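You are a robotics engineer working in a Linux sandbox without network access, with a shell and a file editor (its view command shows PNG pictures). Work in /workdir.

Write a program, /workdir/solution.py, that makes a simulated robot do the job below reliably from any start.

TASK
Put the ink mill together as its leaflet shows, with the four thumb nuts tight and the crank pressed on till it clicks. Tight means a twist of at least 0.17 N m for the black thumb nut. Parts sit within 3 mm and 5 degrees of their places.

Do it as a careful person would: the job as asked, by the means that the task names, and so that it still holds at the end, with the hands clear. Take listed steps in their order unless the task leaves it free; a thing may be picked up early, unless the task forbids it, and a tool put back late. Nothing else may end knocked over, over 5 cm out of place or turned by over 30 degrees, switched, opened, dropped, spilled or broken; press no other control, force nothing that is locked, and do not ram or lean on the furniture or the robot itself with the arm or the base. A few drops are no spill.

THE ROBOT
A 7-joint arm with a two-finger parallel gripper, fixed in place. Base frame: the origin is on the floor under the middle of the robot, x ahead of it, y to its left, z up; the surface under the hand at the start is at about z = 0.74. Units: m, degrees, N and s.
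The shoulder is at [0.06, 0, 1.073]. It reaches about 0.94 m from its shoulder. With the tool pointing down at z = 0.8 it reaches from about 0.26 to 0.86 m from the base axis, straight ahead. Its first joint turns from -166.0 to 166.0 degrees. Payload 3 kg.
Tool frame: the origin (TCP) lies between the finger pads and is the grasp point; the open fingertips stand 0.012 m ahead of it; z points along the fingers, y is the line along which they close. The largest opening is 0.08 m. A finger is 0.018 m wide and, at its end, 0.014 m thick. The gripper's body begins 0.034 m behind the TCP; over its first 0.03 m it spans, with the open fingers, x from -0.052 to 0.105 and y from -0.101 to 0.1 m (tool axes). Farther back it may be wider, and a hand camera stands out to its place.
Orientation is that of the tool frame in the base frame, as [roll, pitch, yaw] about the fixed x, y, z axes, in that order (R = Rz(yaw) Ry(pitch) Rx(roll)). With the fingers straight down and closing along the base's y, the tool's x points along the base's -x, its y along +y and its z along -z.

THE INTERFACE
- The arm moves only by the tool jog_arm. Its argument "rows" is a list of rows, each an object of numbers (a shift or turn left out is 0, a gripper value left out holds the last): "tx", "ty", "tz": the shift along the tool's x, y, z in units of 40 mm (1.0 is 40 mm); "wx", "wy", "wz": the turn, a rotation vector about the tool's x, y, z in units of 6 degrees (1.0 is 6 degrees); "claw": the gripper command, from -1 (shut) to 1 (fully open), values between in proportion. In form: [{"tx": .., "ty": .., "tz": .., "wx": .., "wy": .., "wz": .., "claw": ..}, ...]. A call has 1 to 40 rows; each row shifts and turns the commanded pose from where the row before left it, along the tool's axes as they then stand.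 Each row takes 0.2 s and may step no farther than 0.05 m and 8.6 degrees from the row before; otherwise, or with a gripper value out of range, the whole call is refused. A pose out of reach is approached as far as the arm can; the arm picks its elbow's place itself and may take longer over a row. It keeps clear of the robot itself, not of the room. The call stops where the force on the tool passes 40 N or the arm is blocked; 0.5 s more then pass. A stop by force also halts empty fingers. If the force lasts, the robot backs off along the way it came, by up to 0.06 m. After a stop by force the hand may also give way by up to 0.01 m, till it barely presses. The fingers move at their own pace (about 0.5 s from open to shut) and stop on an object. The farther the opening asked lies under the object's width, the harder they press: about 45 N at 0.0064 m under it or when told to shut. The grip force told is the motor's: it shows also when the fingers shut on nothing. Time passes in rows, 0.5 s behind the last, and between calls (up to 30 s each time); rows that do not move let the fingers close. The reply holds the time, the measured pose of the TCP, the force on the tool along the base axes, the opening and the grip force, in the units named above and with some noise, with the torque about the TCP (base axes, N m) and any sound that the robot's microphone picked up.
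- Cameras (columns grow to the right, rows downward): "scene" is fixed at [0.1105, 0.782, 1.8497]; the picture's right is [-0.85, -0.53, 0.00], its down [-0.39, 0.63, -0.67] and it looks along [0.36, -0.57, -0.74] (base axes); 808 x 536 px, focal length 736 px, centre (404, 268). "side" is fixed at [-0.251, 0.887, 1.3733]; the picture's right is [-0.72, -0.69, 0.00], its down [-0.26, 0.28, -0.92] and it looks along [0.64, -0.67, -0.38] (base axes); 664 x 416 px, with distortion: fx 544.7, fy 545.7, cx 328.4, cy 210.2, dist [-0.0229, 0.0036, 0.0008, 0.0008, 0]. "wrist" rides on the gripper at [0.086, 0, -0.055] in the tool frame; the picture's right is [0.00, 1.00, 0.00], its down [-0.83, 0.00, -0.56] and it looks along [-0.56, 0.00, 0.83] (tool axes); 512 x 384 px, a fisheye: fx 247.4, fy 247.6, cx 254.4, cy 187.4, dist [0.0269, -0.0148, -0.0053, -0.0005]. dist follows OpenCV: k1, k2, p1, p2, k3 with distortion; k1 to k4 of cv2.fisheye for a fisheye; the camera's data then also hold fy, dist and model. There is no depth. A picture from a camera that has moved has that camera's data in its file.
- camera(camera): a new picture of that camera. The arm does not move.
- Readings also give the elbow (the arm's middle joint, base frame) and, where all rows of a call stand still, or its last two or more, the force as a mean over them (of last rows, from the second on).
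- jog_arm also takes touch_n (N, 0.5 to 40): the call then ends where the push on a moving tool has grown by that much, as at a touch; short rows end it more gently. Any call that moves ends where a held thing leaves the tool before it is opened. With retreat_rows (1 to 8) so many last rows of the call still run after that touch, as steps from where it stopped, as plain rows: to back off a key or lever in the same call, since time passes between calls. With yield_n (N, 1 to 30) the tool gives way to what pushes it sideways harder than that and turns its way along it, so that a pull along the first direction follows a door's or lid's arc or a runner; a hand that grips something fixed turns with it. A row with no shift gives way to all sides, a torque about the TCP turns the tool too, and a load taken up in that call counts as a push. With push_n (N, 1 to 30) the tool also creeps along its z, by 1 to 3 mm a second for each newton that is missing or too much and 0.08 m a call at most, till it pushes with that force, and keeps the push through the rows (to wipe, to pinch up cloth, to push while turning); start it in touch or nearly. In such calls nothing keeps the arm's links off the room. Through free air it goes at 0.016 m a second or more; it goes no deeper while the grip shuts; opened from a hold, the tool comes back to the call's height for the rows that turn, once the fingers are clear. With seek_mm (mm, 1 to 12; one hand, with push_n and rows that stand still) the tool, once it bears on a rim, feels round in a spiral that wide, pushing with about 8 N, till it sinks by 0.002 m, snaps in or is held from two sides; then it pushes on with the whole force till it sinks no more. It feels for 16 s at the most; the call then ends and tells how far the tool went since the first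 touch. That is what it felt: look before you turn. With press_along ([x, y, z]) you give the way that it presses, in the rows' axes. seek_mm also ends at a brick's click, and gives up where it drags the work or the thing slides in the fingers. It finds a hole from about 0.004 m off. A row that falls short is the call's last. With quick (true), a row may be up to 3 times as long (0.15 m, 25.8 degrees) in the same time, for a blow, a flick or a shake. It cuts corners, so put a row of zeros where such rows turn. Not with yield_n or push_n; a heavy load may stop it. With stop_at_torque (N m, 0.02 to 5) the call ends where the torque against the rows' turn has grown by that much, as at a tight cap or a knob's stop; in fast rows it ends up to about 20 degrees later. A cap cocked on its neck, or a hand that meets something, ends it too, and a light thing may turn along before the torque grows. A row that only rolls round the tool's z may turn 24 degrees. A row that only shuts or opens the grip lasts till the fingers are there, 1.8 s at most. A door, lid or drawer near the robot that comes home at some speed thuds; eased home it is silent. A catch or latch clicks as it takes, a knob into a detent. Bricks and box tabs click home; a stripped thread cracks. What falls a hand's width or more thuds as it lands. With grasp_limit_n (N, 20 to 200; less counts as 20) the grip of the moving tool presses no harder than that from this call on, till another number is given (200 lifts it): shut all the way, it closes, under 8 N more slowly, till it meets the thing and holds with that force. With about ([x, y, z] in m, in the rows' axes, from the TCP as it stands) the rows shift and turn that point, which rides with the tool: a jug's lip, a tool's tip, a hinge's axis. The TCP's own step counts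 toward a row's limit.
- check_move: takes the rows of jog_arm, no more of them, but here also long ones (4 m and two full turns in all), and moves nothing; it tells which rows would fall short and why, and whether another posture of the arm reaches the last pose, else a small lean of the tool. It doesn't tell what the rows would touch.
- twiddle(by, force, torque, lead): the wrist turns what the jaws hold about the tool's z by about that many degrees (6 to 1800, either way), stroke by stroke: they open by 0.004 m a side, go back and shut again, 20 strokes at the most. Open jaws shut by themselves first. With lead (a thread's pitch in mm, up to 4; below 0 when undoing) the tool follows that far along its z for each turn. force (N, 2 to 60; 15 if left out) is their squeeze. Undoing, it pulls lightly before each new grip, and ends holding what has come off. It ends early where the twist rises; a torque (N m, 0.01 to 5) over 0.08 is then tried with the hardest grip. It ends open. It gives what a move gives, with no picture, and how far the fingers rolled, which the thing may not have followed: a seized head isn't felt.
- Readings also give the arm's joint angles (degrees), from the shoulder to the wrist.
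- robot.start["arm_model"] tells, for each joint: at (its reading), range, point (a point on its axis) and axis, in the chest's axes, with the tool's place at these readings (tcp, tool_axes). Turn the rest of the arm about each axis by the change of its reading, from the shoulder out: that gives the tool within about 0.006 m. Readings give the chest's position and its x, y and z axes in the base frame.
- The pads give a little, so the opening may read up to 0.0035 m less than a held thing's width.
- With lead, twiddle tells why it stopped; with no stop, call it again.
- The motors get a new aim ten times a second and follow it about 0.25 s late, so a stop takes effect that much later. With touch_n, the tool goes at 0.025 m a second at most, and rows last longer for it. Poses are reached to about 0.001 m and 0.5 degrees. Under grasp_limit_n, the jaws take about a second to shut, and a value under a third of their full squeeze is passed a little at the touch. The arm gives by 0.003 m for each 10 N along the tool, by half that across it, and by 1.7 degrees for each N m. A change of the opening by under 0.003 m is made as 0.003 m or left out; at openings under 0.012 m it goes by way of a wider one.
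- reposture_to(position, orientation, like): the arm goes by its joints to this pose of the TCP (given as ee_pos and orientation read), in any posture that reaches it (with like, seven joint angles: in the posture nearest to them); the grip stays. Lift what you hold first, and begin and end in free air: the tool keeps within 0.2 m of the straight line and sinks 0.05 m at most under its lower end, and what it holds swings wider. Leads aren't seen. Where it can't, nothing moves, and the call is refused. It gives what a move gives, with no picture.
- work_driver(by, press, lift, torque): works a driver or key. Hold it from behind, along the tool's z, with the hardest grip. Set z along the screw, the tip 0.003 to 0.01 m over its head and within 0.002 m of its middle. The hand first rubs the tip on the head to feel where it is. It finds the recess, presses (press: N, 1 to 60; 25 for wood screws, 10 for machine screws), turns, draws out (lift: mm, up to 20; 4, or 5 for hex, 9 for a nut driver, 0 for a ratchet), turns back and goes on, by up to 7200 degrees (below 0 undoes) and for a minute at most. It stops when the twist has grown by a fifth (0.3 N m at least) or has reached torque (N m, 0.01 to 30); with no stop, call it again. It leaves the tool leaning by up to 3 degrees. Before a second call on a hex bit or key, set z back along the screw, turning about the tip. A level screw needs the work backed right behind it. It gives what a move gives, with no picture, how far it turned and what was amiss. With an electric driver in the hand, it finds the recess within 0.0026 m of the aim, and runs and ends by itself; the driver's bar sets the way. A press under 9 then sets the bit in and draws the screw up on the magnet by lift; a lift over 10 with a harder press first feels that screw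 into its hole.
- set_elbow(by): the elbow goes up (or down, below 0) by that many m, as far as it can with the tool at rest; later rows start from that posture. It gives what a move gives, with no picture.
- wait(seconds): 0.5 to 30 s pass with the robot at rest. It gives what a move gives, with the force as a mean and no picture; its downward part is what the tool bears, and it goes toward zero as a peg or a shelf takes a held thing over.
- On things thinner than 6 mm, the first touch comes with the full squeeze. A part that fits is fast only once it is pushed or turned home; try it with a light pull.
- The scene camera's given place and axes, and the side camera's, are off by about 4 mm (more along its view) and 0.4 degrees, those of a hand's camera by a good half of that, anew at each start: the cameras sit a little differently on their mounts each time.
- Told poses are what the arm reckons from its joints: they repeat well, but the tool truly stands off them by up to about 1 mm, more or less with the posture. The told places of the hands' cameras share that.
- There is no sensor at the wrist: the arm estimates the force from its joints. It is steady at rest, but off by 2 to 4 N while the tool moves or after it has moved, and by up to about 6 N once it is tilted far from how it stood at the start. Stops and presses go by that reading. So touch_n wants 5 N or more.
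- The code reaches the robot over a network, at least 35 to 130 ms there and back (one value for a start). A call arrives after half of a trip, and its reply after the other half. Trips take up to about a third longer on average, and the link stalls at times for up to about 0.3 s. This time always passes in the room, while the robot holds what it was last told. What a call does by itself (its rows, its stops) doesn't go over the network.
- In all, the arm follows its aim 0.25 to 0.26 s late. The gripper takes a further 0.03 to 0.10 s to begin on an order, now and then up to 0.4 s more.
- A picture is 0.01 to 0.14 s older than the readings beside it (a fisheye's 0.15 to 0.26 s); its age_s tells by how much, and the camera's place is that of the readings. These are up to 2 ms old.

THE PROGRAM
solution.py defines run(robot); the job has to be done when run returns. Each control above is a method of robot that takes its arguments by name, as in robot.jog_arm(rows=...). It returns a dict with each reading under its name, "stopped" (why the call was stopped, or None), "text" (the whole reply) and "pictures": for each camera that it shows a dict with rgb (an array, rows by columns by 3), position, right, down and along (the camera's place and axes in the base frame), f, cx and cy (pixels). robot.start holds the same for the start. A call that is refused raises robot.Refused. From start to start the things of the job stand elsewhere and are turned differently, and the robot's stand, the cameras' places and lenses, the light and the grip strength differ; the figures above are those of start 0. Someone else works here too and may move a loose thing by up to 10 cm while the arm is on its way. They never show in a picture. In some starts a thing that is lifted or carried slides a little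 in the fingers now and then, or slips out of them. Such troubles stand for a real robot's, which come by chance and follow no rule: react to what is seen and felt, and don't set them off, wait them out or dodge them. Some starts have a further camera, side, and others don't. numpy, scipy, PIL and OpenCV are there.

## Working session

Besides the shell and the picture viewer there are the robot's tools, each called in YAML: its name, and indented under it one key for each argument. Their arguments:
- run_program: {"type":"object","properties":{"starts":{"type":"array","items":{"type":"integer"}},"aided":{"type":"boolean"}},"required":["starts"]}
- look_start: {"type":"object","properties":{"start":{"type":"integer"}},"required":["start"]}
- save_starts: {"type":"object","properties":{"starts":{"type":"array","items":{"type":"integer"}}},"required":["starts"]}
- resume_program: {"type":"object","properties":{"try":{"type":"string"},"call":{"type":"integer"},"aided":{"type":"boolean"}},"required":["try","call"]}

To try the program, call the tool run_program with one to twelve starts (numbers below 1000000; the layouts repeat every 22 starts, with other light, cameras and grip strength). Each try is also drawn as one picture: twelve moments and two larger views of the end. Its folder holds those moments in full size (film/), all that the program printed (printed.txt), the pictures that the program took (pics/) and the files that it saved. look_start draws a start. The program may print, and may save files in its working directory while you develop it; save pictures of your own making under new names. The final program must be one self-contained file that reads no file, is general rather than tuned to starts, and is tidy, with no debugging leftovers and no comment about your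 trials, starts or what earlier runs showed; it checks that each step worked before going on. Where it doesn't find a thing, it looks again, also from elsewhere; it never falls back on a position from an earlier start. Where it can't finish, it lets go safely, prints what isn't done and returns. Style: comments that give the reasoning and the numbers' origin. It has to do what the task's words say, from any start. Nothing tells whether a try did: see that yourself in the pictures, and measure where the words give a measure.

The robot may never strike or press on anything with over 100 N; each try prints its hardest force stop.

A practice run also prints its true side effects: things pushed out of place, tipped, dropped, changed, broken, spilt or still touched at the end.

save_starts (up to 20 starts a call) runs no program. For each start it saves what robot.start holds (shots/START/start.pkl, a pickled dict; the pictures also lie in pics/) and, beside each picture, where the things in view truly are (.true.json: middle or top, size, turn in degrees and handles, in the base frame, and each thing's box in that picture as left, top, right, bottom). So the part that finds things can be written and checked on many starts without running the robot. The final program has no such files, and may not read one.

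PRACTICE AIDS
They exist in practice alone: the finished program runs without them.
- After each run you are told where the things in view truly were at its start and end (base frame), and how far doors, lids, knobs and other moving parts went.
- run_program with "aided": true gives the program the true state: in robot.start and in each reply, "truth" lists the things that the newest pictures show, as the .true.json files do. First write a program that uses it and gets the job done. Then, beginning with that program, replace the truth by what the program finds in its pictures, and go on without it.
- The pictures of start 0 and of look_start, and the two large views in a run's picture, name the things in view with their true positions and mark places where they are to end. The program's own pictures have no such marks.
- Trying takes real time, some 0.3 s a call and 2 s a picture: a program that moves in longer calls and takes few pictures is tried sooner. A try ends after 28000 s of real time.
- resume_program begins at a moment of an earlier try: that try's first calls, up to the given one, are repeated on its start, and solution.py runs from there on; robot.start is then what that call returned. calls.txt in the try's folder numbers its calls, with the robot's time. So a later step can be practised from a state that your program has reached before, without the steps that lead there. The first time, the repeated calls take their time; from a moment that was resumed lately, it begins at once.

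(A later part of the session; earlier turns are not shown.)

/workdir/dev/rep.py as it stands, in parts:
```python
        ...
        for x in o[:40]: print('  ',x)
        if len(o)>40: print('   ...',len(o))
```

run_program:
  starts: [23,24,25,26,27,28,29,30,32,33,34,36]

```text
start 23: the program ran to its end; ended at 1157 s after 572 calls; force stops 0; side effects: none; picture: runs/015_start23/film.png
truly, at the start (base frame, m): blue catch dish middle [0.586, -0.326, 0.748], turned -108.0 degrees; brass bearing block middle [0.764, 0.345, 0.751], turned -3.0 degrees; brass bearing block middle [0.571, -0.168, 0.751], turned 139.0 degrees; brass bearing block middle [0.589, 0.049, 0.751], turned 119.0 degrees; brass bearing block middle [0.71, -0.179, 0.751], turned -44.0 degrees; brass bearing block middle [0.855, 0.04, 0.751], turned -168.0 degrees; brass bearing block middle [0.711, 0.081, 0.751], turned 91.0 degrees; white roller middle [0.724, -0.295, 0.764], turned -170.0 degrees; white roller middle [0.847, -0.274, 0.764], turned -170.0 degrees; grey drive roller middle [0.784, -0.293, 0.764], turned 9.0 degrees; cap bar middle [0.448, 0.292, 0.751], turned 9.0 degrees; cap bar middle [0.591, -0.06, 0.751], turned -16.0 degrees; copper hopper middle [0.866, 0.254, 0.758], turned 129.0 degrees; red gear guard middle [0.786, -0.449, 0.777], turned -113.0 degrees; black thumb nut middle [0.458, 0.121, 0.748], turned -157.0 degrees; black thumb nut middle [0.666, 0.356, 0.748], turned -89.0 degrees
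truly, at the end (base frame, m): blue catch dish middle [0.68, -0.069, 0.76], turned -90.0 degrees; brass bearing block middle [0.717, -0.123, 0.797], turned -90.0 degrees; brass bearing block middle [0.754, -0.124, 0.797], turned 90.0 degrees; brass bearing block middle [0.68, -0.124, 0.797], turned 90.0 degrees; brass bearing block middle [0.68, -0.016, 0.797], turned 90.0 degrees; brass bearing block middle [0.754, -0.015, 0.797], turned -90.0 degrees; white roller middle [0.754, -0.061, 0.802], turned -180.0 degrees; white roller middle [0.68, -0.062, 0.802], turned 180.0 degrees; grey drive roller middle [0.717, -0.069, 0.802], turned -180.0 degrees; cap bar middle [0.716, -0.015, 0.819], turned 90.0 degrees; cap bar middle [0.717, -0.123, 0.819], turned 90.0 degrees; copper hopper middle [0.735, -0.069, 0.839], turned 90.0 degrees; red gear guard middle [0.717, 0.009, 0.79], turned -90.0 degrees; black thumb nut middle [0.783, -0.016, 0.829], turned -125.0 degrees; black thumb nut middle [0.651, -0.124, 0.829], turned 160.0 degrees; black thumb nut middle [0.651, -0.016, 0.829], turned 54.0 degrees

start 24: the program ran to its end; ended at 1460 s after 740 calls; force stops 0; side effects: none; picture: runs/015_start24/film.png
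truly, at the start (base frame, m): blue catch dish middle [0.518, -0.132, 0.748], turned -166.0 degrees; brass bearing block middle [0.533, 0.005, 0.751], turned 39.0 degrees; brass bearing block middle [0.629, 0.435, 0.751], turned -175.0 degrees; brass bearing block middle [0.649, 0.499, 0.751], turned 91.0 degrees; brass bearing block middle [0.653, 0.254, 0.751], turned 59.0 degrees; brass bearing block middle [0.699, 0.293, 0.751], turned -78.0 degrees; brass bearing block middle [0.513, 0.247, 0.751], turned -177.0 degrees; white roller middle [0.673, -0.132, 0.764], turned -170.0 degrees; white roller middle [0.796, -0.112, 0.764], turned -170.0 degrees; grey drive roller middle [0.733, -0.13, 0.764], turned 9.0 degrees; cap bar middle [0.391, 0.273, 0.751], turned 43.0 degrees; cap bar middle [0.814, 0.396, 0.751], turned 141.0 degrees; copper hopper middle [0.788, 0.126, 0.758], turned 76.0 degrees; red gear guard middle [0.713, -0.245, 0.777], turned -88.0 degrees; black thumb nut middle [0.581, 0.37, 0.748], turned 64.0 degrees; black thumb nut middle [0.614, 0.209, 0.748], turned 11.0 degrees
truly, at the end (base frame, m): blue catch dish middle [0.631, 0.079, 0.76], turned -90.0 degrees; brass bearing block middle [0.667, 0.135, 0.797], turned 90.0 degrees; brass bearing block middle [0.704, 0.026, 0.797], turned -89.0 degrees; brass bearing block middle [0.63, 0.135, 0.797], turned 90.0 degrees; brass bearing block middle [0.667, 0.026, 0.797], turned 90.0 degrees; brass bearing block middle [0.63, 0.026, 0.797], turned 89.0 degrees; brass bearing block middle [0.704, 0.135, 0.797], turned -90.0 degrees; white roller middle [0.704, 0.089, 0.802], turned -179.0 degrees; white roller middle [0.63, 0.087, 0.802], turned -180.0 degrees; grey drive roller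 middle [0.667, 0.081, 0.802], turned -180.0 degrees; cap bar middle [0.668, 0.027, 0.819], turned 90.0 degrees; cap bar middle [0.667, 0.135, 0.819], turned -90.0 degrees; copper hopper middle [0.686, 0.081, 0.839], turned 90.0 degrees; red gear guard middle [0.667, 0.159, 0.79], turned -90.0 degrees; black thumb nut middle [0.733, 0.026, 0.829], turned -147.0 degrees; black thumb nut middle [0.601, 0.134, 0.829], turned 165.0 degrees

start 25: the program ran to its end; ended at 1214 s after 577 calls; force stops 0; side effects: none; picture: runs/015_start25/film.png
truly, at the start (base frame, m): blue catch dish middle [0.432, -0.414, 0.748], turned -43.0 degrees; brass bearing block middle [0.533, 0.023, 0.751], turned 41.0 degrees; brass bearing block middle [0.666, 0.084, 0.751], turned -31.0 degrees; brass bearing block middle [0.486, 0.181, 0.751], turned -54.0 degrees; brass bearing block middle [0.548, -0.199, 0.751], turned 159.0 degrees; brass bearing block middle [0.713, -0.267, 0.751], turned -72.0 degrees; brass bearing block middle [0.589, 0.231, 0.751], turned -137.0 degrees; white roller middle [0.6, -0.361, 0.764], turned 159.0 degrees; white roller middle [0.715, -0.406, 0.764], turned 159.0 degrees; grey drive roller middle [0.652, -0.39, 0.764], turned -22.0 degrees; cap bar middle [0.493, -0.191, 0.751], turned 166.0 degrees; cap bar middle [0.759, 0.032, 0.751], turned -2.0 degrees; copper hopper middle [0.47, -0.059, 0.758], turned -19.0 degrees; red gear guard middle [0.69, -0.559, 0.777], turned -123.0 degrees; black thumb nut middle [0.736, 0.193, 0.748], turned 130.0 degrees; black thumb nut middle [0.608, 0.036, 0.748], turned -3.0 degrees
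truly, at the end (base frame, m): blue catch dish middle [0.63, -0.17, 0.76], turned -90.0 degrees; brass bearing block middle [0.667, -0.224, 0.797], turned -90.0 degrees; brass bearing block middle [0.704, -0.224, 0.797], turned -90.0 degrees; brass bearing block middle [0.63, -0.224, 0.797], turned -90.0 degrees; brass bearing block middle [0.704, -0.116, 0.797], turned 90.0 degrees; brass bearing block middle [0.667, -0.116, 0.797], turned -91.0 degrees; brass bearing block middle [0.63, -0.116, 0.797], turned 90.0 degrees; white roller middle [0.63, -0.164, 0.802], turned -180.0 degrees; white roller middle [0.704, -0.163, 0.802], turned 180.0 degrees; grey drive roller middle [0.667, -0.17, 0.802], turned 0.0 degrees; cap bar middle [0.666, -0.116, 0.819], turned -90.0 degrees; cap bar middle [0.667, -0.223, 0.819], turned 90.0 degrees; copper hopper middle [0.47, -0.059, 0.758], turned -19.0 degrees; red gear guard middle [0.69, -0.559, 0.777], turned -123.0 degrees; black thumb nut middle [0.733, -0.224, 0.83], turned 20.0 degrees; black thumb nut middle [0.465, -0.179, 0.748], turned -52.0 degrees
solution.py:1093: RuntimeWarning: invalid value encountered in scalar divide
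  self.read(self.robot.jog_arm(rows=[{"wz": degrees / n / 6}] * n, **options))
Stopped (thumb nut: it doesn't go in). Not fitted: thumb nut, thumb nut, hopper, guard, crank

start 26: the program ran to its end; ended at 1268 s after 662 calls; force stops 0; side effects: none; picture: runs/015_start26/film.png
truly, at the start (base frame, m): blue catch dish middle [0.456, -0.443, 0.748], turned 36.0 degrees; brass bearing block middle [0.589, -0.031, 0.751], turned 171.0 degrees; brass bearing block middle [0.774, -0.134, 0.751], turned -164.0 degrees; brass bearing block middle [0.661, 0.01, 0.751], turned -63.0 degrees; brass bearing block middle [0.574, -0.386, 0.751], turned -19.0 degrees; brass bearing block middle [0.785, 0.01, 0.751], turned 134.0 degrees; brass bearing block middle [0.38, 0.004, 0.751], turned -87.0 degrees; white roller middle [0.65, -0.404, 0.764], turned -159.0 degrees; white roller middle [0.766, -0.361, 0.764], turned -159.0 degrees; grey drive roller middle [0.708, -0.39, 0.764], turned 20.0 degrees; cap bar middle [0.61, 0.284, 0.751], turned -91.0 degrees; cap bar middle [0.643, 0.174, 0.751], turned 153.0 degrees; copper hopper middle [0.88, 0.159, 0.758], turned -104.0 degrees; red gear guard middle [0.646, -0.525, 0.777], turned -98.0 degrees; black thumb nut middle [0.478, -0.11, 0.748], turned -84.0 degrees; black thumb nut middle [0.61, 0.02, 0.748], turned 133.0 degrees
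truly, at the end (base frame, m): blue catch dish middle [0.63, -0.169, 0.76], turned 90.0 degrees; brass bearing block middle [0.704, -0.116, 0.797], turned -90.0 degrees; brass bearing block middle [0.63, -0.116, 0.797], turned -90.0 degrees; brass bearing block middle [0.667, -0.224, 0.797], turned -90.0 degrees; brass bearing block middle [0.63, -0.224, 0.797], turned 90.0 degrees; brass bearing block middle [0.667, -0.116, 0.797], turned 90.0 degrees; brass bearing block middle [0.704, -0.224, 0.797], turned 90.0 degrees; white roller middle [0.704, -0.161, 0.802], turned -180.0 degrees; white roller middle [0.629, -0.162, 0.802], turned 180.0 degrees; grey drive roller middle [0.667, -0.169, 0.802], turned -180.0 degrees; cap bar middle [0.666, -0.115, 0.819], turned 90.0 degrees; cap bar middle [0.667, -0.224, 0.819], turned -90.0 degrees; copper hopper middle [0.686, -0.17, 0.839], turned -90.0 degrees; red gear guard middle [0.667, -0.092, 0.79], turned -90.0 degrees; black thumb nut middle [0.601, -0.224, 0.829], turned 134.0 degrees; black thumb nut middle [0.733, -0.224, 0.829], turned 52.0 degrees

start 27: the program ran to its end; ended at 1111 s after 550 calls; force stops 0; side effects: none; picture: runs/015_start27/film.png
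truly, at the start (base frame, m): blue catch dish middle [0.542, -0.292, 0.748], turned -4.0 degrees; brass bearing block middle [0.565, -0.198, 0.751], turned -151.0 degrees; brass bearing block middle [0.597, 0.235, 0.751], turned 80.0 degrees; brass bearing block middle [0.504, -0.133, 0.751], turned -60.0 degrees; brass bearing block middle [0.578, 0.027, 0.751], turned 159.0 degrees; brass bearing block middle [0.702, 0.013, 0.751], turned 123.0 degrees; brass bearing block middle [0.57, 0.17, 0.751], turned -167.0 degrees; white roller middle [0.682, -0.331, 0.764], turned -178.0 degrees; white roller middle [0.806, -0.327, 0.764], turned -178.0 degrees; grey drive roller middle [0.741, -0.337, 0.764], turned 2.0 degrees; cap bar middle [0.77, -0.083, 0.751], turned 4.0 degrees; cap bar middle [0.633, 0.081, 0.751], turned 1.0 degrees; copper hopper middle [0.797, 0.133, 0.758], turned -94.0 degrees; red gear guard middle [0.715, -0.459, 0.777], turned -84.0 degrees; black thumb nut middle [0.683, 0.288, 0.748], turned -115.0 degrees; black thumb nut middle [0.487, -0.183, 0.748], turned 126.0 degrees
truly, at the end (base frame, m): blue catch dish middle [0.629, -0.12, 0.76], turned 90.0 degrees; brass bearing block middle [0.63, -0.066, 0.797], turned 90.0 degrees; brass bearing block middle [0.704, -0.174, 0.797], turned -90.0 degrees; brass bearing block middle [0.667, -0.174, 0.797], turned -90.0 degrees; brass bearing block middle [0.704, -0.066, 0.797], turned 90.0 degrees; brass bearing block middle [0.667, -0.066, 0.797], turned 90.0 degrees; brass bearing block middle [0.63, -0.174, 0.797], turned 90.0 degrees; white roller middle [0.705, -0.111, 0.802], turned -180.0 degrees; white roller middle [0.629, -0.113, 0.802], turned -180.0 degrees; grey drive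 roller middle [0.668, -0.119, 0.802], turned -180.0 degrees; cap bar middle [0.667, -0.066, 0.819], turned 90.0 degrees; cap bar middle [0.668, -0.173, 0.819], turned -90.0 degrees; copper hopper middle [0.686, -0.12, 0.839], turned -90.0 degrees; red gear guard middle [0.667, -0.042, 0.79], turned -90.0 degrees; black thumb nut middle [0.601, -0.066, 0.829], turned 156.0 degrees; black thumb nut middle [0.601, -0.174, 0.829], turned 65.0 degrees

start 28: the program ran to its end; ended at 1140 s after 554 calls; force stops 4, the hardest at 40 N; side effects: none; picture: runs/015_start28/film.png
truly, at the start (base frame, m): blue catch dish middle [0.467, -0.242, 0.748], turned 144.0 degrees; brass bearing block middle [0.574, -0.229, 0.751], turned -32.0 degrees; brass bearing block middle [0.78, -0.02, 0.751], turned 103.0 degrees; brass bearing block middle [0.772, 0.083, 0.751], turned -141.0 degrees; brass bearing block middle [0.386, 0.091, 0.751], turned -41.0 degrees; brass bearing block middle [0.506, 0.133, 0.751], turned 136.0 degrees; brass bearing block middle [0.518, -0.107, 0.751], turned -67.0 degrees; white roller middle [0.644, -0.318, 0.764], turned -162.0 degrees; white roller middle [0.762, -0.28, 0.764], turned -162.0 degrees; grey drive roller middle [0.703, -0.307, 0.764], turned 18.0 degrees; cap bar middle [0.518, -0.015, 0.751], turned -60.0 degrees; cap bar middle [0.638, 0.139, 0.751], turned 0.0 degrees; copper hopper middle [0.714, 0.274, 0.758], turned 100.0 degrees; red gear guard middle [0.694, -0.454, 0.777], turned -110.0 degrees; black thumb nut middle [0.526, 0.309, 0.748], turned 17.0 degrees; black thumb nut middle [0.626, 0.35, 0.748], turned -41.0 degrees
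truly, at the end (base frame, m): blue catch dish middle [0.63, -0.12, 0.76], turned -89.0 degrees; brass bearing block middle [0.667, -0.066, 0.797], turned -90.0 degrees; brass bearing block middle [0.704, -0.065, 0.797], turned 90.0 degrees; brass bearing block middle [0.63, -0.066, 0.797], turned 90.0 degrees; brass bearing block middle [0.63, -0.174, 0.797], turned -90.0 degrees; brass bearing block middle [0.667, -0.174, 0.797], turned 90.0 degrees; brass bearing block middle [0.704, -0.174, 0.797], turned -90.0 degrees; white roller middle [0.705, -0.111, 0.802], turned 180.0 degrees; white roller middle [0.631, -0.113, 0.802], turned -180.0 degrees; grey drive roller middle [0.667, -0.12, 0.802], turned 0.0 degrees; cap bar middle [0.668, -0.174, 0.819], turned 90.0 degrees; cap bar middle [0.667, -0.066, 0.819], turned 90.0 degrees; copper hopper middle [0.714, 0.274, 0.758], turned 100.0 degrees; red gear guard middle [0.694, -0.454, 0.777], turned -110.0 degrees; black thumb nut middle [0.733, -0.174, 0.829], turned -104.0 degrees; black thumb nut middle [0.626, 0.35, 0.748], turned -41.0 degrees
Stopped (thumb nut: the fingers don't get hold of it). Not fitted: thumb nut, hopper, guard, crank

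start 29: the program ran to its end; ended at 1389 s after 735 calls; force stops 0; side effects: none; picture: runs/015_start29/film.png
truly, at the start (base frame, m): blue catch dish middle [0.822, -0.019, 0.748], turned -61.0 degrees; brass bearing block middle [0.825, 0.375, 0.751], turned 106.0 degrees; brass bearing block middle [0.515, 0.468, 0.751], turned -44.0 degrees; brass bearing block middle [0.355, 0.491, 0.751], turned -106.0 degrees; brass bearing block middle [0.342, 0.596, 0.751], turned 48.0 degrees; brass bearing block middle [0.754, 0.455, 0.751], turned -43.0 degrees; brass bearing block middle [0.344, 0.422, 0.751], turned 138.0 degrees; white roller middle [0.773, 0.174, 0.764], turned -135.0 degrees; white roller middle [0.861, 0.261, 0.764], turned -135.0 degrees; grey drive roller middle [0.821, 0.21, 0.764], turned 44.0 degrees; cap bar middle [0.48, 0.409, 0.751], turned -155.0 degrees; cap bar middle [0.652, 0.515, 0.751], turned -100.0 degrees; copper hopper middle [0.518, 0.613, 0.758], turned -44.0 degrees; red gear guard middle [0.927, 0.096, 0.777], turned -70.0 degrees; black thumb nut middle [0.193, 0.525, 0.748], turned -3.0 degrees; black thumb nut middle [0.48, 0.551, 0.748], turned 144.0 degrees
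truly, at the end (base frame, m): blue catch dish middle [0.636, 0.325, 0.76], turned -45.0 degrees; brass bearing block middle [0.598, 0.363, 0.797], turned -45.0 degrees; brass bearing block middle [0.727, 0.339, 0.797], turned 135.0 degrees; brass bearing block middle [0.674, 0.287, 0.797], turned -45.0 degrees; brass bearing block middle [0.65, 0.416, 0.797], turned -45.0 degrees; brass bearing block middle [0.624, 0.389, 0.797], turned -45.0 degrees; brass bearing block middle [0.7, 0.313, 0.797], turned -45.0 degrees; white roller middle [0.683, 0.383, 0.802], turned -135.0 degrees; white roller middle [0.631, 0.33, 0.802], turned -135.0 degrees; grey drive roller middle [0.662, 0.351, 0.802], turned -135.0 degrees; cap bar middle [0.7, 0.314, 0.819], turned 135.0 degrees; cap bar middle [0.625, 0.389, 0.819], turned 135.0 degrees; copper hopper middle [0.675, 0.364, 0.839], turned -45.0 degrees; red gear guard middle [0.607, 0.406, 0.789], turned -45.0 degrees; black thumb nut middle [0.578, 0.343, 0.829], turned 98.0 degrees; black thumb nut middle [0.671, 0.436, 0.829], turned 124.0 degrees

start 30: the program ran to its end; ended at 1203 s after 621 calls; force stops 0; side effects: none; picture: runs/015_start30/film.png
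truly, at the start (base frame, m): blue catch dish middle [0.461, -0.481, 0.748], turned 0.0 degrees; brass bearing block middle [0.533, -0.285, 0.751], turned -18.0 degrees; brass bearing block middle [0.671, 0.161, 0.751], turned 152.0 degrees; brass bearing block middle [0.483, -0.006, 0.751], turned 1.0 degrees; brass bearing block middle [0.798, -0.202, 0.751], turned 71.0 degrees; brass bearing block middle [0.69, 0.057, 0.751], turned 139.0 degrees; brass bearing block middle [0.43, 0.004, 0.751], turned -156.0 degrees; white roller middle [0.645, -0.446, 0.764], turned -150.0 degrees; white roller middle [0.752, -0.384, 0.764], turned -150.0 degrees; grey drive roller middle [0.7, -0.423, 0.764], turned 29.0 degrees; cap bar middle [0.563, -0.139, 0.751], turned -19.0 degrees; cap bar middle [0.727, -0.005, 0.751], turned 0.0 degrees; copper hopper middle [0.774, -0.039, 0.758], turned -90.0 degrees; red gear guard middle [0.705, -0.59, 0.777], turned -108.0 degrees; black thumb nut middle [0.409, -0.281, 0.748], turned -97.0 degrees; black thumb nut middle [0.573, 0.022, 0.748], turned -111.0 degrees
truly, at the end (base frame, m): blue catch dish middle [0.63, -0.22, 0.76], turned 88.0 degrees; brass bearing block middle [0.667, -0.166, 0.797], turned -90.0 degrees; brass bearing block middle [0.63, -0.273, 0.797], turned 90.0 degrees; brass bearing block middle [0.704, -0.274, 0.797], turned -90.0 degrees; brass bearing block middle [0.63, -0.166, 0.797], turned 90.0 degrees; brass bearing block middle [0.704, -0.166, 0.797], turned 90.0 degrees; brass bearing block middle [0.667, -0.274, 0.797], turned 90.0 degrees; white roller middle [0.63, -0.212, 0.802], turned 180.0 degrees; white roller middle [0.705, -0.213, 0.802], turned 180.0 degrees; grey drive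 roller middle [0.668, -0.22, 0.802], turned -180.0 degrees; cap bar middle [0.667, -0.166, 0.819], turned -90.0 degrees; cap bar middle [0.667, -0.274, 0.819], turned -90.0 degrees; copper hopper middle [0.774, -0.039, 0.758], turned -90.0 degrees; red gear guard middle [0.705, -0.59, 0.777], turned -108.0 degrees; black thumb nut middle [0.733, -0.274, 0.829], turned 94.0 degrees; black thumb nut middle [0.491, -0.385, 0.748], turned -78.0 degrees
solution.py:1093: RuntimeWarning: invalid value encountered in scalar divide
  self.read(self.robot.jog_arm(rows=[{"wz": degrees / n / 6}] * n, **options))
Stopped (thumb nut: it doesn't go in). Not fitted: thumb nut, thumb nut, hopper, guard, crank

start 32: the program ran to its end; ended at 1397 s after 717 calls; force stops 0; side effects: none; picture: runs/015_start32/film.png
truly, at the start (base frame, m): blue catch dish middle [0.381, 0.287, 0.748], turned -178.0 degrees; brass bearing block middle [0.517, 0.361, 0.751], turned 105.0 degrees; brass bearing block middle [0.31, 0.836, 0.751], turned -62.0 degrees; brass bearing block middle [0.264, 0.553, 0.751], turned -25.0 degrees; brass bearing block middle [0.32, 0.495, 0.751], turned 125.0 degrees; brass bearing block middle [0.292, 0.372, 0.751], turned -58.0 degrees; brass bearing block middle [0.162, 0.711, 0.751], turned -58.0 degrees; white roller middle [0.62, 0.391, 0.764], turned -124.0 degrees; white roller middle [0.691, 0.493, 0.764], turned -124.0 degrees; grey drive roller middle [0.66, 0.435, 0.764], turned 55.0 degrees; cap bar middle [0.294, 0.642, 0.751], turned -46.0 degrees; cap bar middle [0.12, 0.802, 0.751], turned 150.0 degrees; copper hopper middle [0.489, 0.697, 0.758], turned -44.0 degrees; red gear guard middle [0.83, 0.411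, 0.777], turned -24.0 degrees; black thumb nut middle [0.18, 0.647, 0.748], turned 26.0 degrees; black thumb nut middle [0.348, 0.744, 0.748], turned -131.0 degrees
truly, at the end (base frame, m): blue catch dish middle [0.458, 0.502, 0.76], turned 135.0 degrees; brass bearing block middle [0.497, 0.464, 0.797], turned 135.0 degrees; brass bearing block middle [0.421, 0.54, 0.797], turned -45.0 degrees; brass bearing block middle [0.447, 0.566, 0.797], turned -45.0 degrees; brass bearing block middle [0.524, 0.49, 0.797], turned -45.0 degrees; brass bearing block middle [0.551, 0.516, 0.797], turned 135.0 degrees; brass bearing block middle [0.474, 0.593, 0.797], turned -45.0 degrees; white roller middle [0.506, 0.56, 0.802], turned -135.0 degrees; white roller middle [0.454, 0.506, 0.802], turned -135.0 degrees; grey drive roller middle [0.485, 0.528, 0.802], turned -135.0 degrees; cap bar middle [0.525, 0.49, 0.819], turned -45.0 degrees; cap bar middle [0.448, 0.566, 0.819], turned 135.0 degrees; copper hopper middle [0.499, 0.541, 0.839], turned 135.0 degrees; red gear guard middle [0.43, 0.583, 0.79], turned -45.0 degrees; black thumb nut middle [0.477, 0.443, 0.829], turned 14.0 degrees; black thumb nut middle [0.571, 0.537, 0.829], turned 136.0 degrees

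start 33: the program ran to its end; ended at 1354 s after 369 calls; force stops 0; side effects: none; picture: runs/015_start33/film.png
truly, at the start (base frame, m): blue catch dish middle [0.481, -0.565, 0.748], turned -145.0 degrees; brass bearing block middle [0.578, -0.318, 0.751], turned 104.0 degrees; brass bearing block middle [0.586, 0.021, 0.751], turned 95.0 degrees; brass bearing block middle [0.639, 0.149, 0.751], turned 69.0 degrees; brass bearing block middle [0.709, 0.165, 0.751], turned 130.0 degrees; brass bearing block middle [0.804, -0.227, 0.751], turned 132.0 degrees; brass bearing block middle [0.482, -0.014, 0.751], turned 178.0 degrees; white roller middle [0.641, -0.432, 0.764], turned -178.0 degrees; white roller middle [0.765, -0.429, 0.764], turned -178.0 degrees; grey drive roller middle [0.701, -0.438, 0.764], turned 1.0 degrees; cap bar middle [0.409, 0.124, 0.751], turned 55.0 degrees; cap bar middle [0.835, 0.11, 0.751], turned 178.0 degrees; copper hopper middle [0.778, -0.089, 0.758], turned -72.0 degrees; red gear guard middle [0.749, -0.563, 0.777], turned -86.0 degrees; black thumb nut middle [0.651, -0.017, 0.748], turned 168.0 degrees; black thumb nut middle [0.704, 0.063, 0.748], turned -70.0 degrees
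truly, at the end (base frame, m): blue catch dish middle [0.458, -0.228, 0.748], turned -85.0 degrees; brass bearing block middle [0.578, -0.318, 0.751], turned 104.0 degrees; brass bearing block middle [0.586, 0.021, 0.751], turned 95.0 degrees; brass bearing block middle [0.639, 0.149, 0.751], turned 69.0 degrees; brass bearing block middle [0.709, 0.165, 0.751], turned 130.0 degrees; brass bearing block middle [0.804, -0.227, 0.751], turned 132.0 degrees; brass bearing block middle [0.482, -0.014, 0.751], turned 178.0 degrees; white roller middle [0.641, -0.432, 0.764], turned -178.0 degrees; white roller middle [0.765, -0.429, 0.764], turned -178.0 degrees; grey drive roller middle [0.701, -0.438, 0.764], turned 1.0 degrees; cap bar middle [0.409, 0.124, 0.751], turned 55.0 degrees; cap bar middle [0.835, 0.11, 0.751], turned 178.0 degrees; copper hopper middle [0.778, -0.089, 0.758], turned -72.0 degrees; red gear guard middle [0.749, -0.563, 0.777], turned -86.0 degrees; black thumb nut middle [0.651, -0.017, 0.748], turned 168.0 degrees; black thumb nut middle [0.704, 0.063, 0.748], turned -70.0 degrees
Stopped (dish: it has slid in the fingers). Not fitted: dish, bearing block, bearing block, bearing block, bearing block, bearing block, bearing block, white roller, white roller, drive roller, cap bar, cap bar, thumb nut, thumb nut, thumb nut, thumb nut, hopper, guard, crank

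start 34: the program ran to its end; ended at 1311 s after 678 calls; force stops 0; side effects: none; picture: runs/015_start34/film.png
truly, at the start (base frame, m): blue catch dish middle [0.851, -0.298, 0.748], turned -120.0 degrees; brass bearing block middle [0.638, -0.022, 0.751], turned -80.0 degrees; brass bearing block middle [0.428, 0.364, 0.751], turned 128.0 degrees; brass bearing block middle [0.465, 0.235, 0.751], turned -59.0 degrees; brass bearing block middle [0.829, -0.085, 0.751], turned -147.0 degrees; brass bearing block middle [0.586, 0.32, 0.751], turned -85.0 degrees; brass bearing block middle [0.651, 0.217, 0.751], turned 10.0 degrees; white roller middle [0.634, -0.128, 0.764], turned 172.0 degrees; white roller middle [0.756, -0.145, 0.764], turned 172.0 degrees; grey drive roller middle [0.691, -0.144, 0.764], turned -9.0 degrees; cap bar middle [0.494, 0.131, 0.751], turned -94.0 degrees; cap bar middle [0.642, 0.48, 0.751], turned -55.0 degrees; copper hopper middle [0.709, 0.284, 0.758], turned -86.0 degrees; red gear guard middle [0.618, -0.299, 0.777], turned -95.0 degrees; black thumb nut middle [0.408, 0.185, 0.748], turned 89.0 degrees; black thumb nut middle [0.736, 0.399, 0.748], turned 69.0 degrees
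truly, at the end (base frame, m): blue catch dish middle [0.629, 0.08, 0.76], turned 90.0 degrees; brass bearing block middle [0.63, 0.134, 0.797], turned -90.0 degrees; brass bearing block middle [0.704, 0.026, 0.797], turned 90.0 degrees; brass bearing block middle [0.667, 0.026, 0.797], turned -90.0 degrees; brass bearing block middle [0.667, 0.135, 0.797], turned 90.0 degrees; brass bearing block middle [0.63, 0.026, 0.797], turned -90.0 degrees; brass bearing block middle [0.704, 0.134, 0.797], turned 90.0 degrees; white roller middle [0.63, 0.087, 0.802], turned -180.0 degrees; white roller middle [0.704, 0.089, 0.802], turned 180.0 degrees; grey drive roller middle [0.666, 0.081, 0.802], turned -180.0 degrees; cap bar middle [0.667, 0.026, 0.819], turned -90.0 degrees; cap bar middle [0.667, 0.135, 0.819], turned -90.0 degrees; copper hopper middle [0.686, 0.08, 0.839], turned -90.0 degrees; red gear guard middle [0.667, 0.158, 0.789], turned -90.0 degrees; black thumb nut middle [0.733, 0.134, 0.829], turned -29.0 degrees; black thumb nut middle [0.601, 0.134, 0.829], turned -177.0 degrees

start 36: the program ran to its end; ended at 1151 s after 581 calls; force stops 0; side effects: none; picture: runs/015_start36/film.png
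truly, at the start (base frame, m): blue catch dish middle [0.472, 0.242, 0.748], turned 87.0 degrees; brass bearing block middle [0.393, 0.321, 0.751], turned 164.0 degrees; brass bearing block middle [0.283, 0.675, 0.751], turned 95.0 degrees; brass bearing block middle [0.234, 0.352, 0.751], turned -178.0 degrees; brass bearing block middle [0.258, 0.451, 0.751], turned -4.0 degrees; brass bearing block middle [0.462, 0.763, 0.751], turned 119.0 degrees; brass bearing block middle [0.491, 0.598, 0.751], turned 34.0 degrees; white roller middle [0.69, 0.314, 0.764], turned -145.0 degrees; white roller middle [0.793, 0.384, 0.764], turned -145.0 degrees; grey drive roller middle [0.743, 0.341, 0.764], turned 34.0 degrees; cap bar middle [0.393, 0.608, 0.751], turned 53.0 degrees; cap bar middle [0.418, 0.451, 0.751], turned 36.0 degrees; copper hopper middle [0.39, 0.793, 0.758], turned 58.0 degrees; red gear guard middle [0.762, 0.14, 0.777], turned -34.0 degrees; black thumb nut middle [0.454, 0.516, 0.748], turned -103.0 degrees; black thumb nut middle [0.247, 0.578, 0.748], turned -128.0 degrees
truly, at the end (base frame, m): blue catch dish middle [0.529, 0.431, 0.76], turned -45.0 degrees; brass bearing block middle [0.595, 0.419, 0.797], turned 135.0 degrees; brass bearing block middle [0.544, 0.522, 0.797], turned 135.0 degrees; brass bearing block middle [0.568, 0.393, 0.797], turned 135.0 degrees; brass bearing block middle [0.621, 0.445, 0.797], turned -45.0 degrees; brass bearing block middle [0.492, 0.47, 0.797], turned -45.0 degrees; brass bearing block middle [0.518, 0.496, 0.797], turned 136.0 degrees; white roller middle [0.578, 0.488, 0.802], turned -135.0 degrees; white roller middle [0.524, 0.436, 0.802], turned -135.0 degrees; grey drive roller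 middle [0.557, 0.457, 0.802], turned 45.0 degrees; cap bar middle [0.595, 0.419, 0.819], turned 135.0 degrees; cap bar middle [0.518, 0.496, 0.819], turned -45.0 degrees; copper hopper middle [0.39, 0.793, 0.758], turned 58.0 degrees; red gear guard middle [0.762, 0.14, 0.777], turned -34.0 degrees; black thumb nut middle [0.471, 0.246, 0.748], turned -105.0 degrees; black thumb nut middle [0.641, 0.466, 0.829], turned 37.0 degrees
solution.py:1093: RuntimeWarning: invalid value encountered in scalar divide
  self.read(self.robot.jog_arm(rows=[{"wz": degrees / n / 6}] * n, **options))
Stopped (thumb nut: it doesn't go in). Not fitted: thumb nut, thumb nut, hopper, guard, crank
```

```bash
cd /workdir/dev; sed -i 's/o\[:40\]/o[:14]/; s/len(o)>40/len(o)>14/' rep.py; python rep.py 015 | cut -c1-135 | grep -v "heard: snap\|RuntimeW\|self.read"
```

```text
== 015_start23 step 18 calls 572 t 1157.2  cal0.751 nut2180 nut2170 nut2180 nut2170 
   1/39 found crank 0.71 [-0.224 -0.0386 0.00626] 0
   4/90 take 2.59 True 0.0148 0.036 [0.658 7.23 0.762 -15.9 1.93 173] skew 16 [-1.06e-09 -2.78e-14 22.8]
   4/95 or slid 0.65 0.963 [-1.8 0.0 -0.7 | -1.3 0.4 0.5] SLID
   5/109 found drive roller 0.636 [0.0676 -0.221 0.0238] 0
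   5/109 take 4.31 True 0.0148 0.04 [0.674 -15.3 0.755 0 -0 -88.4] skew 30 [1.04e-10 -1.11e-13 15]
   5/114 or slid 0.253 0.73 [-7.0 0.5 0.7 | 1.0 -2.0 -0.1] SLID
   6/131 take 4.74 True 0.0148 0.043 [0.79 2.78 0.768 -2.6 -23.9 83.8] skew 28.1 [-0.839 -2.22e-13 28.8]
   6/136 or slid 0.42 0.965 [-1.2 -0.6 1.2 | -5.3 4.4 0.4] SLID
   9/180 gone thumb nut ((0 1)) [0.128 -0.172 0.000152]
   11/219: stopped in row 5: the held thing left the tool
   11/220 MISS it slipped out of the fingers
   11/222 found cap bar 0.733 [-0.271 0.36 -0.000285] 0
   11/226 studied cap bar 0.793 0 [-3.48e-10 -1.91e-11 1]
   11/226 TROUBLE it slipped out of the fingers
   ... 16
== 015_start24 step 18 calls 740 t 1459.5  cal0.593 nut2480 nut2180 nut2250 nut2180 
   0/28 in hand 0.0532 0.531 [-0.9 0.3 1.0 | -0.1 -0.4 0.2]
   5/107 MISS it isn't where it was
   5/109 found bearing block 0.924 [-0.116 -0.013 -4.43e-05] 0
   5/109 found drive roller 0.466 [0.0725 -0.212 0.0185] 0
   5/109 found drive roller 0.339 [0.163 -0.153 0.027] 1.2
   5/113 studied bearing block 0.849 0 [-1.02e-11 1.95e-11 1]
   5/113 TROUBLE it isn't where it was
   8/163 take 5.15 True 0.055 0.07 [0.741 -9.45 0.791 16.7 -36.5 19.9] skew 4 [13.8 -2.78e-14 23.5]
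   8/168 or slid 0.322 0.685 [-6.6 0.7 7.3 | 3.6 17.0 0.7] SLID
   9/184 studied drive roller 0.44 0 [6.04e-13 -6.98e-10 1]
   9/188 studied drive roller 0.0456 1.2 [-4.46e-05 0.0209 1]
   9/201 found drive roller 0.526 [0.067 -0.21 0.0238] 0
   9/205 studied drive roller 0.486 0 [1.89e-14 9.01e-11 1]
   9/217 found drive roller 0.451 [0.0679 -0.21 0.0238] 0
   ... 30
Stopped (thumb nut: it doesn't go in). Not fitted: thumb nut, thumb nut, hopper, guard, crank
   4/92: heard: thud / stopped in row 5: the held thing left the tool
   4/92 MISS it slipped out of the fingers
   4/94 found bearing block 0.858 [-0.106 0.388 0.00722] 90
   4/98 studied bearing block 0.737 90 [-9.92e-11 1 -9.65e-11]
   4/98 TROUBLE it slipped out of the fingers
   4/100 take 4.43 True 0.0148 0.04 [0.525 -22.2 0.762 -5.87 -14.4 108] skew 20.7 [-2.2 -2.22e-13 22.3]
   4/105 or slid 0.614 0.971 [-1.3 -0.3 -0.6 | 1.1 -2.3 0.3] SLID
   5/118 take 6.09 False 0.0258 0.04 [0.705 -22.2 0.755 7.66 6.43 -50] skew 2.52e-15 [-2.67 -5.64e-11 15.1]
   5/133 studied bearing block 0.85 0 [-2.97e-11 1.77e-10 1]
   6/153 take 8.91 False 0.0258 0.04 [0.53 23.7 0.756 -2.45 -19.8 -7.04] skew 9.19e-16 [-12.4 6.94e-15 14]
   6/168 studied bearing block 0.866 0.127 [-0.00222 5.95e-05 1]
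   9/225 or slid 0.425 0.847 [-6.2 -0.0 5.6 | -0.9 16.9 0.4] SLID
   14/450 TROUBLE the rows must be a list of 1 to 40 entries
   14/452 in hand 0.0294 0.314 [-0.4 0.1 0.2 | 0.0 0.0 0.0]
   ... 32
== 015_start26 step 18 calls 662 t 1268.3  cal0.714 nut2190 nut2250 nut2160 nut2180 
   0/30 or slid 0.179 0.769 [0.8 -0.0 6.1 | -0.4 0.7 -0.2] SLID
   5/113 take 2.88 True 0.0148 0.039 [0.723 0.825 0.761 -10.6 -5.71 28.4] skew 19.1 [-0.415 -1.11e-13 20.9]
   6/129 MISS it isn't where it was
   6/131 found bearing block 0.819 [0.142 -0.0258 0.000113] 0
   6/135 studied bearing block 0.679 0 [-3.47e-11 4.62e-11 1]
   6/135 TROUBLE it isn't where it was
   6/137 take 8.97 False 0.0258 0.047 [0.772 -14.6 0.763 -8 -13.4 18.8] skew 20.7 [2.05 5.55e-14 23.1]
   6/142 or slid 0.539 0.752 [-3.3 0.0 -0.1 | -1.5 4.4 0.3] SLID
   6/151 studied bearing block 0.776 0 [-1.29e-11 1.3e-10 1]
   10/227: heard: thud / stopped in row 5: the held thing left the tool
   10/227 MISS it slipped out of the fingers
   10/229 found cap bar 0.88 [-0.0207 0.345 -0.00037] 0
   10/233 studied cap bar 0.754 0 [1.67e-11 2.46e-11 1]
   10/233 TROUBLE it slipped out of the fingers
   ... 27
== 015_start27 step 18 calls 550 t 1110.5  cal0.796 nut2180 nut2170 nut2180 nut2170 
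   2/53 found thumb nut 0.335 [-0.216 0.0801 -0.000515] 0
   4/85 found thumb nut 0.862 [-0.213 0.0898 -0.000515] 0
   5/102 take 3.51 True 0.0148 0.035 [0.641 1.07 0.756 -7.35 6.78 47.3] skew 15 [-2.84 0 16.1]
   6/116 take 5.24 True 0.0148 0.043 [0.541 -21.6 0.762 13.4 -7.99 109] skew 34 [1.78 1.11e-13 22.7]
   6/121 or slid 0.622 0.928 [-4.4 0.0 0.2 | -0.8 2.3 -0.0] SLID
   9/163 studied drive roller 0.542 0.0583 [4.89e-05 -0.00102 1]
== 015_start28 step 15 calls 554 t 1140.4  cal0.148 cal0.756 nut2180 nut2170 nut2180 Stopped (thumb nut: the fingers don't get hold of 
   0/35 or slid 0.563 0.71 [-0.8 0.3 1.3 | 2.1 -1.3 0.5] SLID
   6/134 MISS it isn't where it was
   6/137 found bearing block 0.888 [0.0805 0.136 -0.000248] 0
   6/141 studied bearing block 0.707 0.778 [0.0102 -0.00894 1]
   6/141 TROUBLE it isn't where it was
   11/237 or slid 0.249 0.877 [-1.1 -0.9 1.4 | -0.3 3.2 -5.0] SLID
   14/387 found thumb nut 0.646 [-0.0452 0.468 -0.000527] 0
   15/456 TROUBLE the fingers don't get hold of it
   15/462 TROUBLE the fingers don't get hold of it
   15/468 TROUBLE the fingers don't get hold of it
   15/474 TROUBLE the fingers don't get hold of it
   15/476 take 3.8 True 0.0234 0.031 [0.662 31.7 0.762 -8.39 -13.6 58.4] skew 16 [6.44e-09 1.11e-13 22.1]
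   15/480 TROUBLE the fingers don't get hold of it
   15/486 TROUBLE the fingers don't get hold of it
   ... 31
== 015_start29 step 18 calls 735 t 1389.4  cal0.75 nut2190 nut2180 nut2190 nut2200 
   4/85 MISS it isn't where it was
   4/87 found bearing block 0.871 [0.00019 0.415 -0.000358] 0
   4/87 found bearing block 0.354 [-0.112 0.552 0.00677] 90
   4/91 studied bearing block 0.787 0 [-1.51e-12 1.33e-10 1]
   4/91 TROUBLE it isn't where it was
   6/130 take 5.45 True 0.0148 0.035 [0.853 26.1 0.757 1.63 -19.9 185] skew 15 [-5.94 5.55e-14 16.3]
   6/135 or slid 0.487 0.845 [-2.6 -0.1 -0.3 | 0.2 -0.8 0.4] SLID
   12/240 MISS it fell off its stud
   12/242 found thumb nut 0.916 [-0.197 -0.238 7e-05] 0
   12/246 studied thumb nut 0.716 1.53 [-0.0238 -0.0121 1]
   12/246 TROUBLE it fell off its stud
   15/464 take 7.79 False 0.0234 0.039 [0.632 3.99 0.761 -20.4 -6.84 87.6] skew 6.73 [-5.12 0 22.3]
   15/480 studied thumb nut 0.747 0.728 [-0.0127 0.00061 1]
   15/489 TROUBLE it has slid in the fingers
   ... 17
Stopped (thumb nut: it doesn't go in). Not fitted: thumb nut, thumb nut, hopper, guard, crank
   0/28 in hand 0.0531 0.568 [-1.2 -0.0 1.2 | -0.1 -0.3 -0.2]
   3/71 found thumb nut 0.432 [0.0674 0.354 -0.000106] 0
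   4/88 found cap bar 0.879 [0.058 0.215 -6.91e-05] 0
   6/119 take 2.88 True 0.0148 0.035 [0.764 -15.2 0.755 0 -0 11.7] skew 15 [-4.61e-10 0 15]
   9/174 studied drive roller 0.613 0 [-1.46e-12 -1.29e-09 1]
   10/192 found thumb nut 0.945 [0.0797 0.358 -0.000102] 0
   12/287 not tight 1.19e+03 -0.0104 0.117 [0 -0.0218 7.67e-05 -0.11 0.0496 -0.0714 -0.21 -0.14 -0.081 -0.15 -0.0504 -0.21 -0.13 -0.040
   13/394 not tight 2.18e+03 -0.0398 0.0699 [0 0.03 0.27 0.22 0.31 0.0598 0.0898 0.0898 -0.0202 0.14 0.25 0.22 0.219 0.18]
   14/488 not tight 2.19e+03 -0.01 0.0919 [0 0.0391 -0.0111 0.0899 0.189 0.0395 0.191 0.131 0.0907 -0.0693 -0.0308 0.32 0.21 0.339]
   14/494 TROUBLE the rows must be a list of 1 to 40 entries
   14/496 or slid 0.395 0.591 [6.8 -0.0 19.4 | 0.2 -6.8 0.0] SLID
   14/496 in hand 0.0291 0.591 [6.8 -0.0 19.4 | 0.2 -6.8 0.0]
   14/496 TROUBLE it has slid in the fingers
   14/498 in hand 0.0291 0 [-0.3 -0.0 -0.1 | 0.0 -0.0 -0.0]
   ... 29
== 015_start32 step 18 calls 717 t 1396.5  cal0.824 nut2230 nut2190 nut2170 nut2180 
   2/66: heard: thud / stopped in row 5: the held thing left the tool
   2/66 MISS it slipped out of the fingers
   2/68 found bearing block 0.865 [-0.226 0.177 0.00717] 90
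   2/68 found drive roller 0.526 [0.0675 -0.186 0.0239] 0
   2/68 found bearing block 0.523 [-0.232 0.179 0.0374] 96.7
   2/72 studied bearing block 0.616 90 [-1.35e-11 1 2.03e-11]
   2/72 TROUBLE it slipped out of the fingers
   2/74 gone bearing block ((0.0396 0.904)) [-0.232 0.179 0.0374]
   3/88 take 2.91 True 0.0148 0.04 [0.583 38.1 0.761 9.4 -7.46 142] skew 19.1 [-0.415 1.11e-13 21]
   4/110: stopped in row 4: the held thing left the tool
   4/111 MISS it slipped out of the fingers
   4/113 found bearing block 0.888 [-0.0985 0.357 -0.000476] 0
   4/117 studied bearing block 0.71 0.27 [0.00457 -0.00113 1]
   4/117 TROUBLE it slipped out of the fingers
   ... 38
== 015_start33 step 0 calls 369 t 1353.7  cal0.725 Stopped (dish: it has slid in the fingers). Not fitted: dish, bearing block, bearing
   0/27 in hand 0.0532 0.528 [-0.3 -0.2 1.2 | -0.1 -0.1 -0.4]
   0/31 or slid 0.27 0.713 [10.4 3.9 14.4 | -3.7 0.7 0.1] SLID
   0/33 in hand 0.0529 0.338 [0.3 0.2 0.2 | -0.0 -0.1 -0.3]
   0/33 TROUBLE it has slid in the fingers
   0/35 in hand 0.0529 0.358 [-0.1 -0.1 0.5 | 0.1 -0.1 -0.1]
   0/35 TROUBLE it has slid in the fingers
   0/37 in hand 0.0529 0.0688 [0.2 0.4 -1.0 | -0.1 0.0 0.1]
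   0/44 studied dish 0.721 180 [-8.83e-11 1.06e-10 -1]
   0/46 take 21.8 False 0.054 0.068 [0.453 -27.6 0.757 -33.6 -21.7 123] skew 2.78e-15 [11.3 -1.04e-09 11.4]
   0/51 or slid 0.692 0.908 [3.1 -0.8 -0.1 | -0.9 1.6 -0.1] SLID
   0/62 studied dish 0.59 90.8 [-0.00198 -1 -0.0138]
   0/69 studied dish 0.711 90.8 [-0.00198 -1 -0.0138]
   0/71 take 11.8 False 0.054 0.068 [0.454 -29.1 0.781 -32.9 -22.8 -55.2] skew 0.113 [-14 5.55e-14 15.2]
   0/76 in hand 0.0537 0.524 [0.2 -0.6 -0.8 | 0.2 0.2 -0.2]
   ... 53
== 015_start34 step 18 calls 678 t 1311.4  cal0.708 nut2170 nut2390 nut2190 nut2410 
   0/23 take 6.65 False 0.0025 0.017 [0.853 -18.1 0.761 -5.74 -29.4 169] skew 2.55e-15 [-10.4 38.7 18.1]
   0/30 or slid 0.354 0.823 [1.1 0.3 4.8 | 1.6 -2.3 1.4] SLID
   0/37 studied dish 0.648 0 [5.55e-11 1.41e-10 1]
   0/43: stopped in row 5: the held thing left the tool
   0/44 MISS it slipped out of the fingers
   0/46 found dish 0.847 [-0.206 -0.0549 0.000199] 0
   0/50 studied dish 0.67 0 [1.35e-10 -6.98e-11 1]
   0/50 TROUBLE it slipped out of the fingers
   1/74 or slid 0.575 0.916 [1.6 0.4 0.8 | 0.6 -0.4 -0.2] SLID
   5/142 take 2.59 True 0.0148 0.035 [0.774 -6.48 0.755 0 -0 115] skew 15 [3.02e-09 0 15]
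   6/160 take 6.12 False 0.0258 0.04 [0.577 -2.1 0.755 9.76 2.17 -77.5] skew 8.1e-16 [-2.67 4.22e-10 15.1]
   6/175 studied bearing block 0.842 0 [2.23e-11 1.29e-10 1]
   9/234 studied drive roller 0.512 0.0176 [-0.000195 0.000237 1]
   11/275 or slid 0.427 0.941 [-0.4 0.1 1.7 | 0.1 2.4 3.2] SLID
   ... 15
Stopped (thumb nut: it doesn't go in). Not fitted: thumb nut, thumb nut, hopper, guard, crank
   6/116 take 4.07 True 0.0148 0.036 [0.858 62.1 0.764 2.8 -25.3 149] skew 16 [-5.13 0 24.4]
   6/121 or slid 0.665 0.901 [-1.2 0.1 -0.2 | 2.0 -1.8 0.4] SLID
   6/130 studied bearing block 0.787 0 [1.88e-11 6.76e-11 1]
   8/164 found drive roller 0.618 [0.0501 -0.214 0.0239] 0
   14/443 not tight 2.17e+03 0.0302 0.087 [0 0.0396 0.0185 -0.0403 0.0999 0.11 0.11 0.11 0.239 0.139 0.138 0.1 0.2 0.37]
   14/449 TROUBLE the rows must be a list of 1 to 40 entries
   14/451 in hand 0.0299 0.347 [-0.7 -0.4 -0.1 | 0.1 -0.0 -0.0]
   14/451 TROUBLE it has slid in the fingers
   14/453 or slid 0.347 0.511 [-9.9 -3.4 4.2 | 0.5 14.6 1.4] SLID
   14/453 in hand 0.0299 0.511 [-9.9 -3.4 4.2 | 0.5 14.6 1.4]
   14/453 TROUBLE it has slid in the fingers
   14/455 in hand 0.0299 0.00732 [0.3 0.0 0.1 | -0.0 -0.0 0.0]
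   14/462 studied thumb nut 0 0.533 [-0.00681 0.00635 1]
   14/464 take 7.07 False 0.0234 0.039 [0.65 52.8 0.761 -30.7 3.8 69.4] skew 8 [-7.25 0 20]
   ... 30
```

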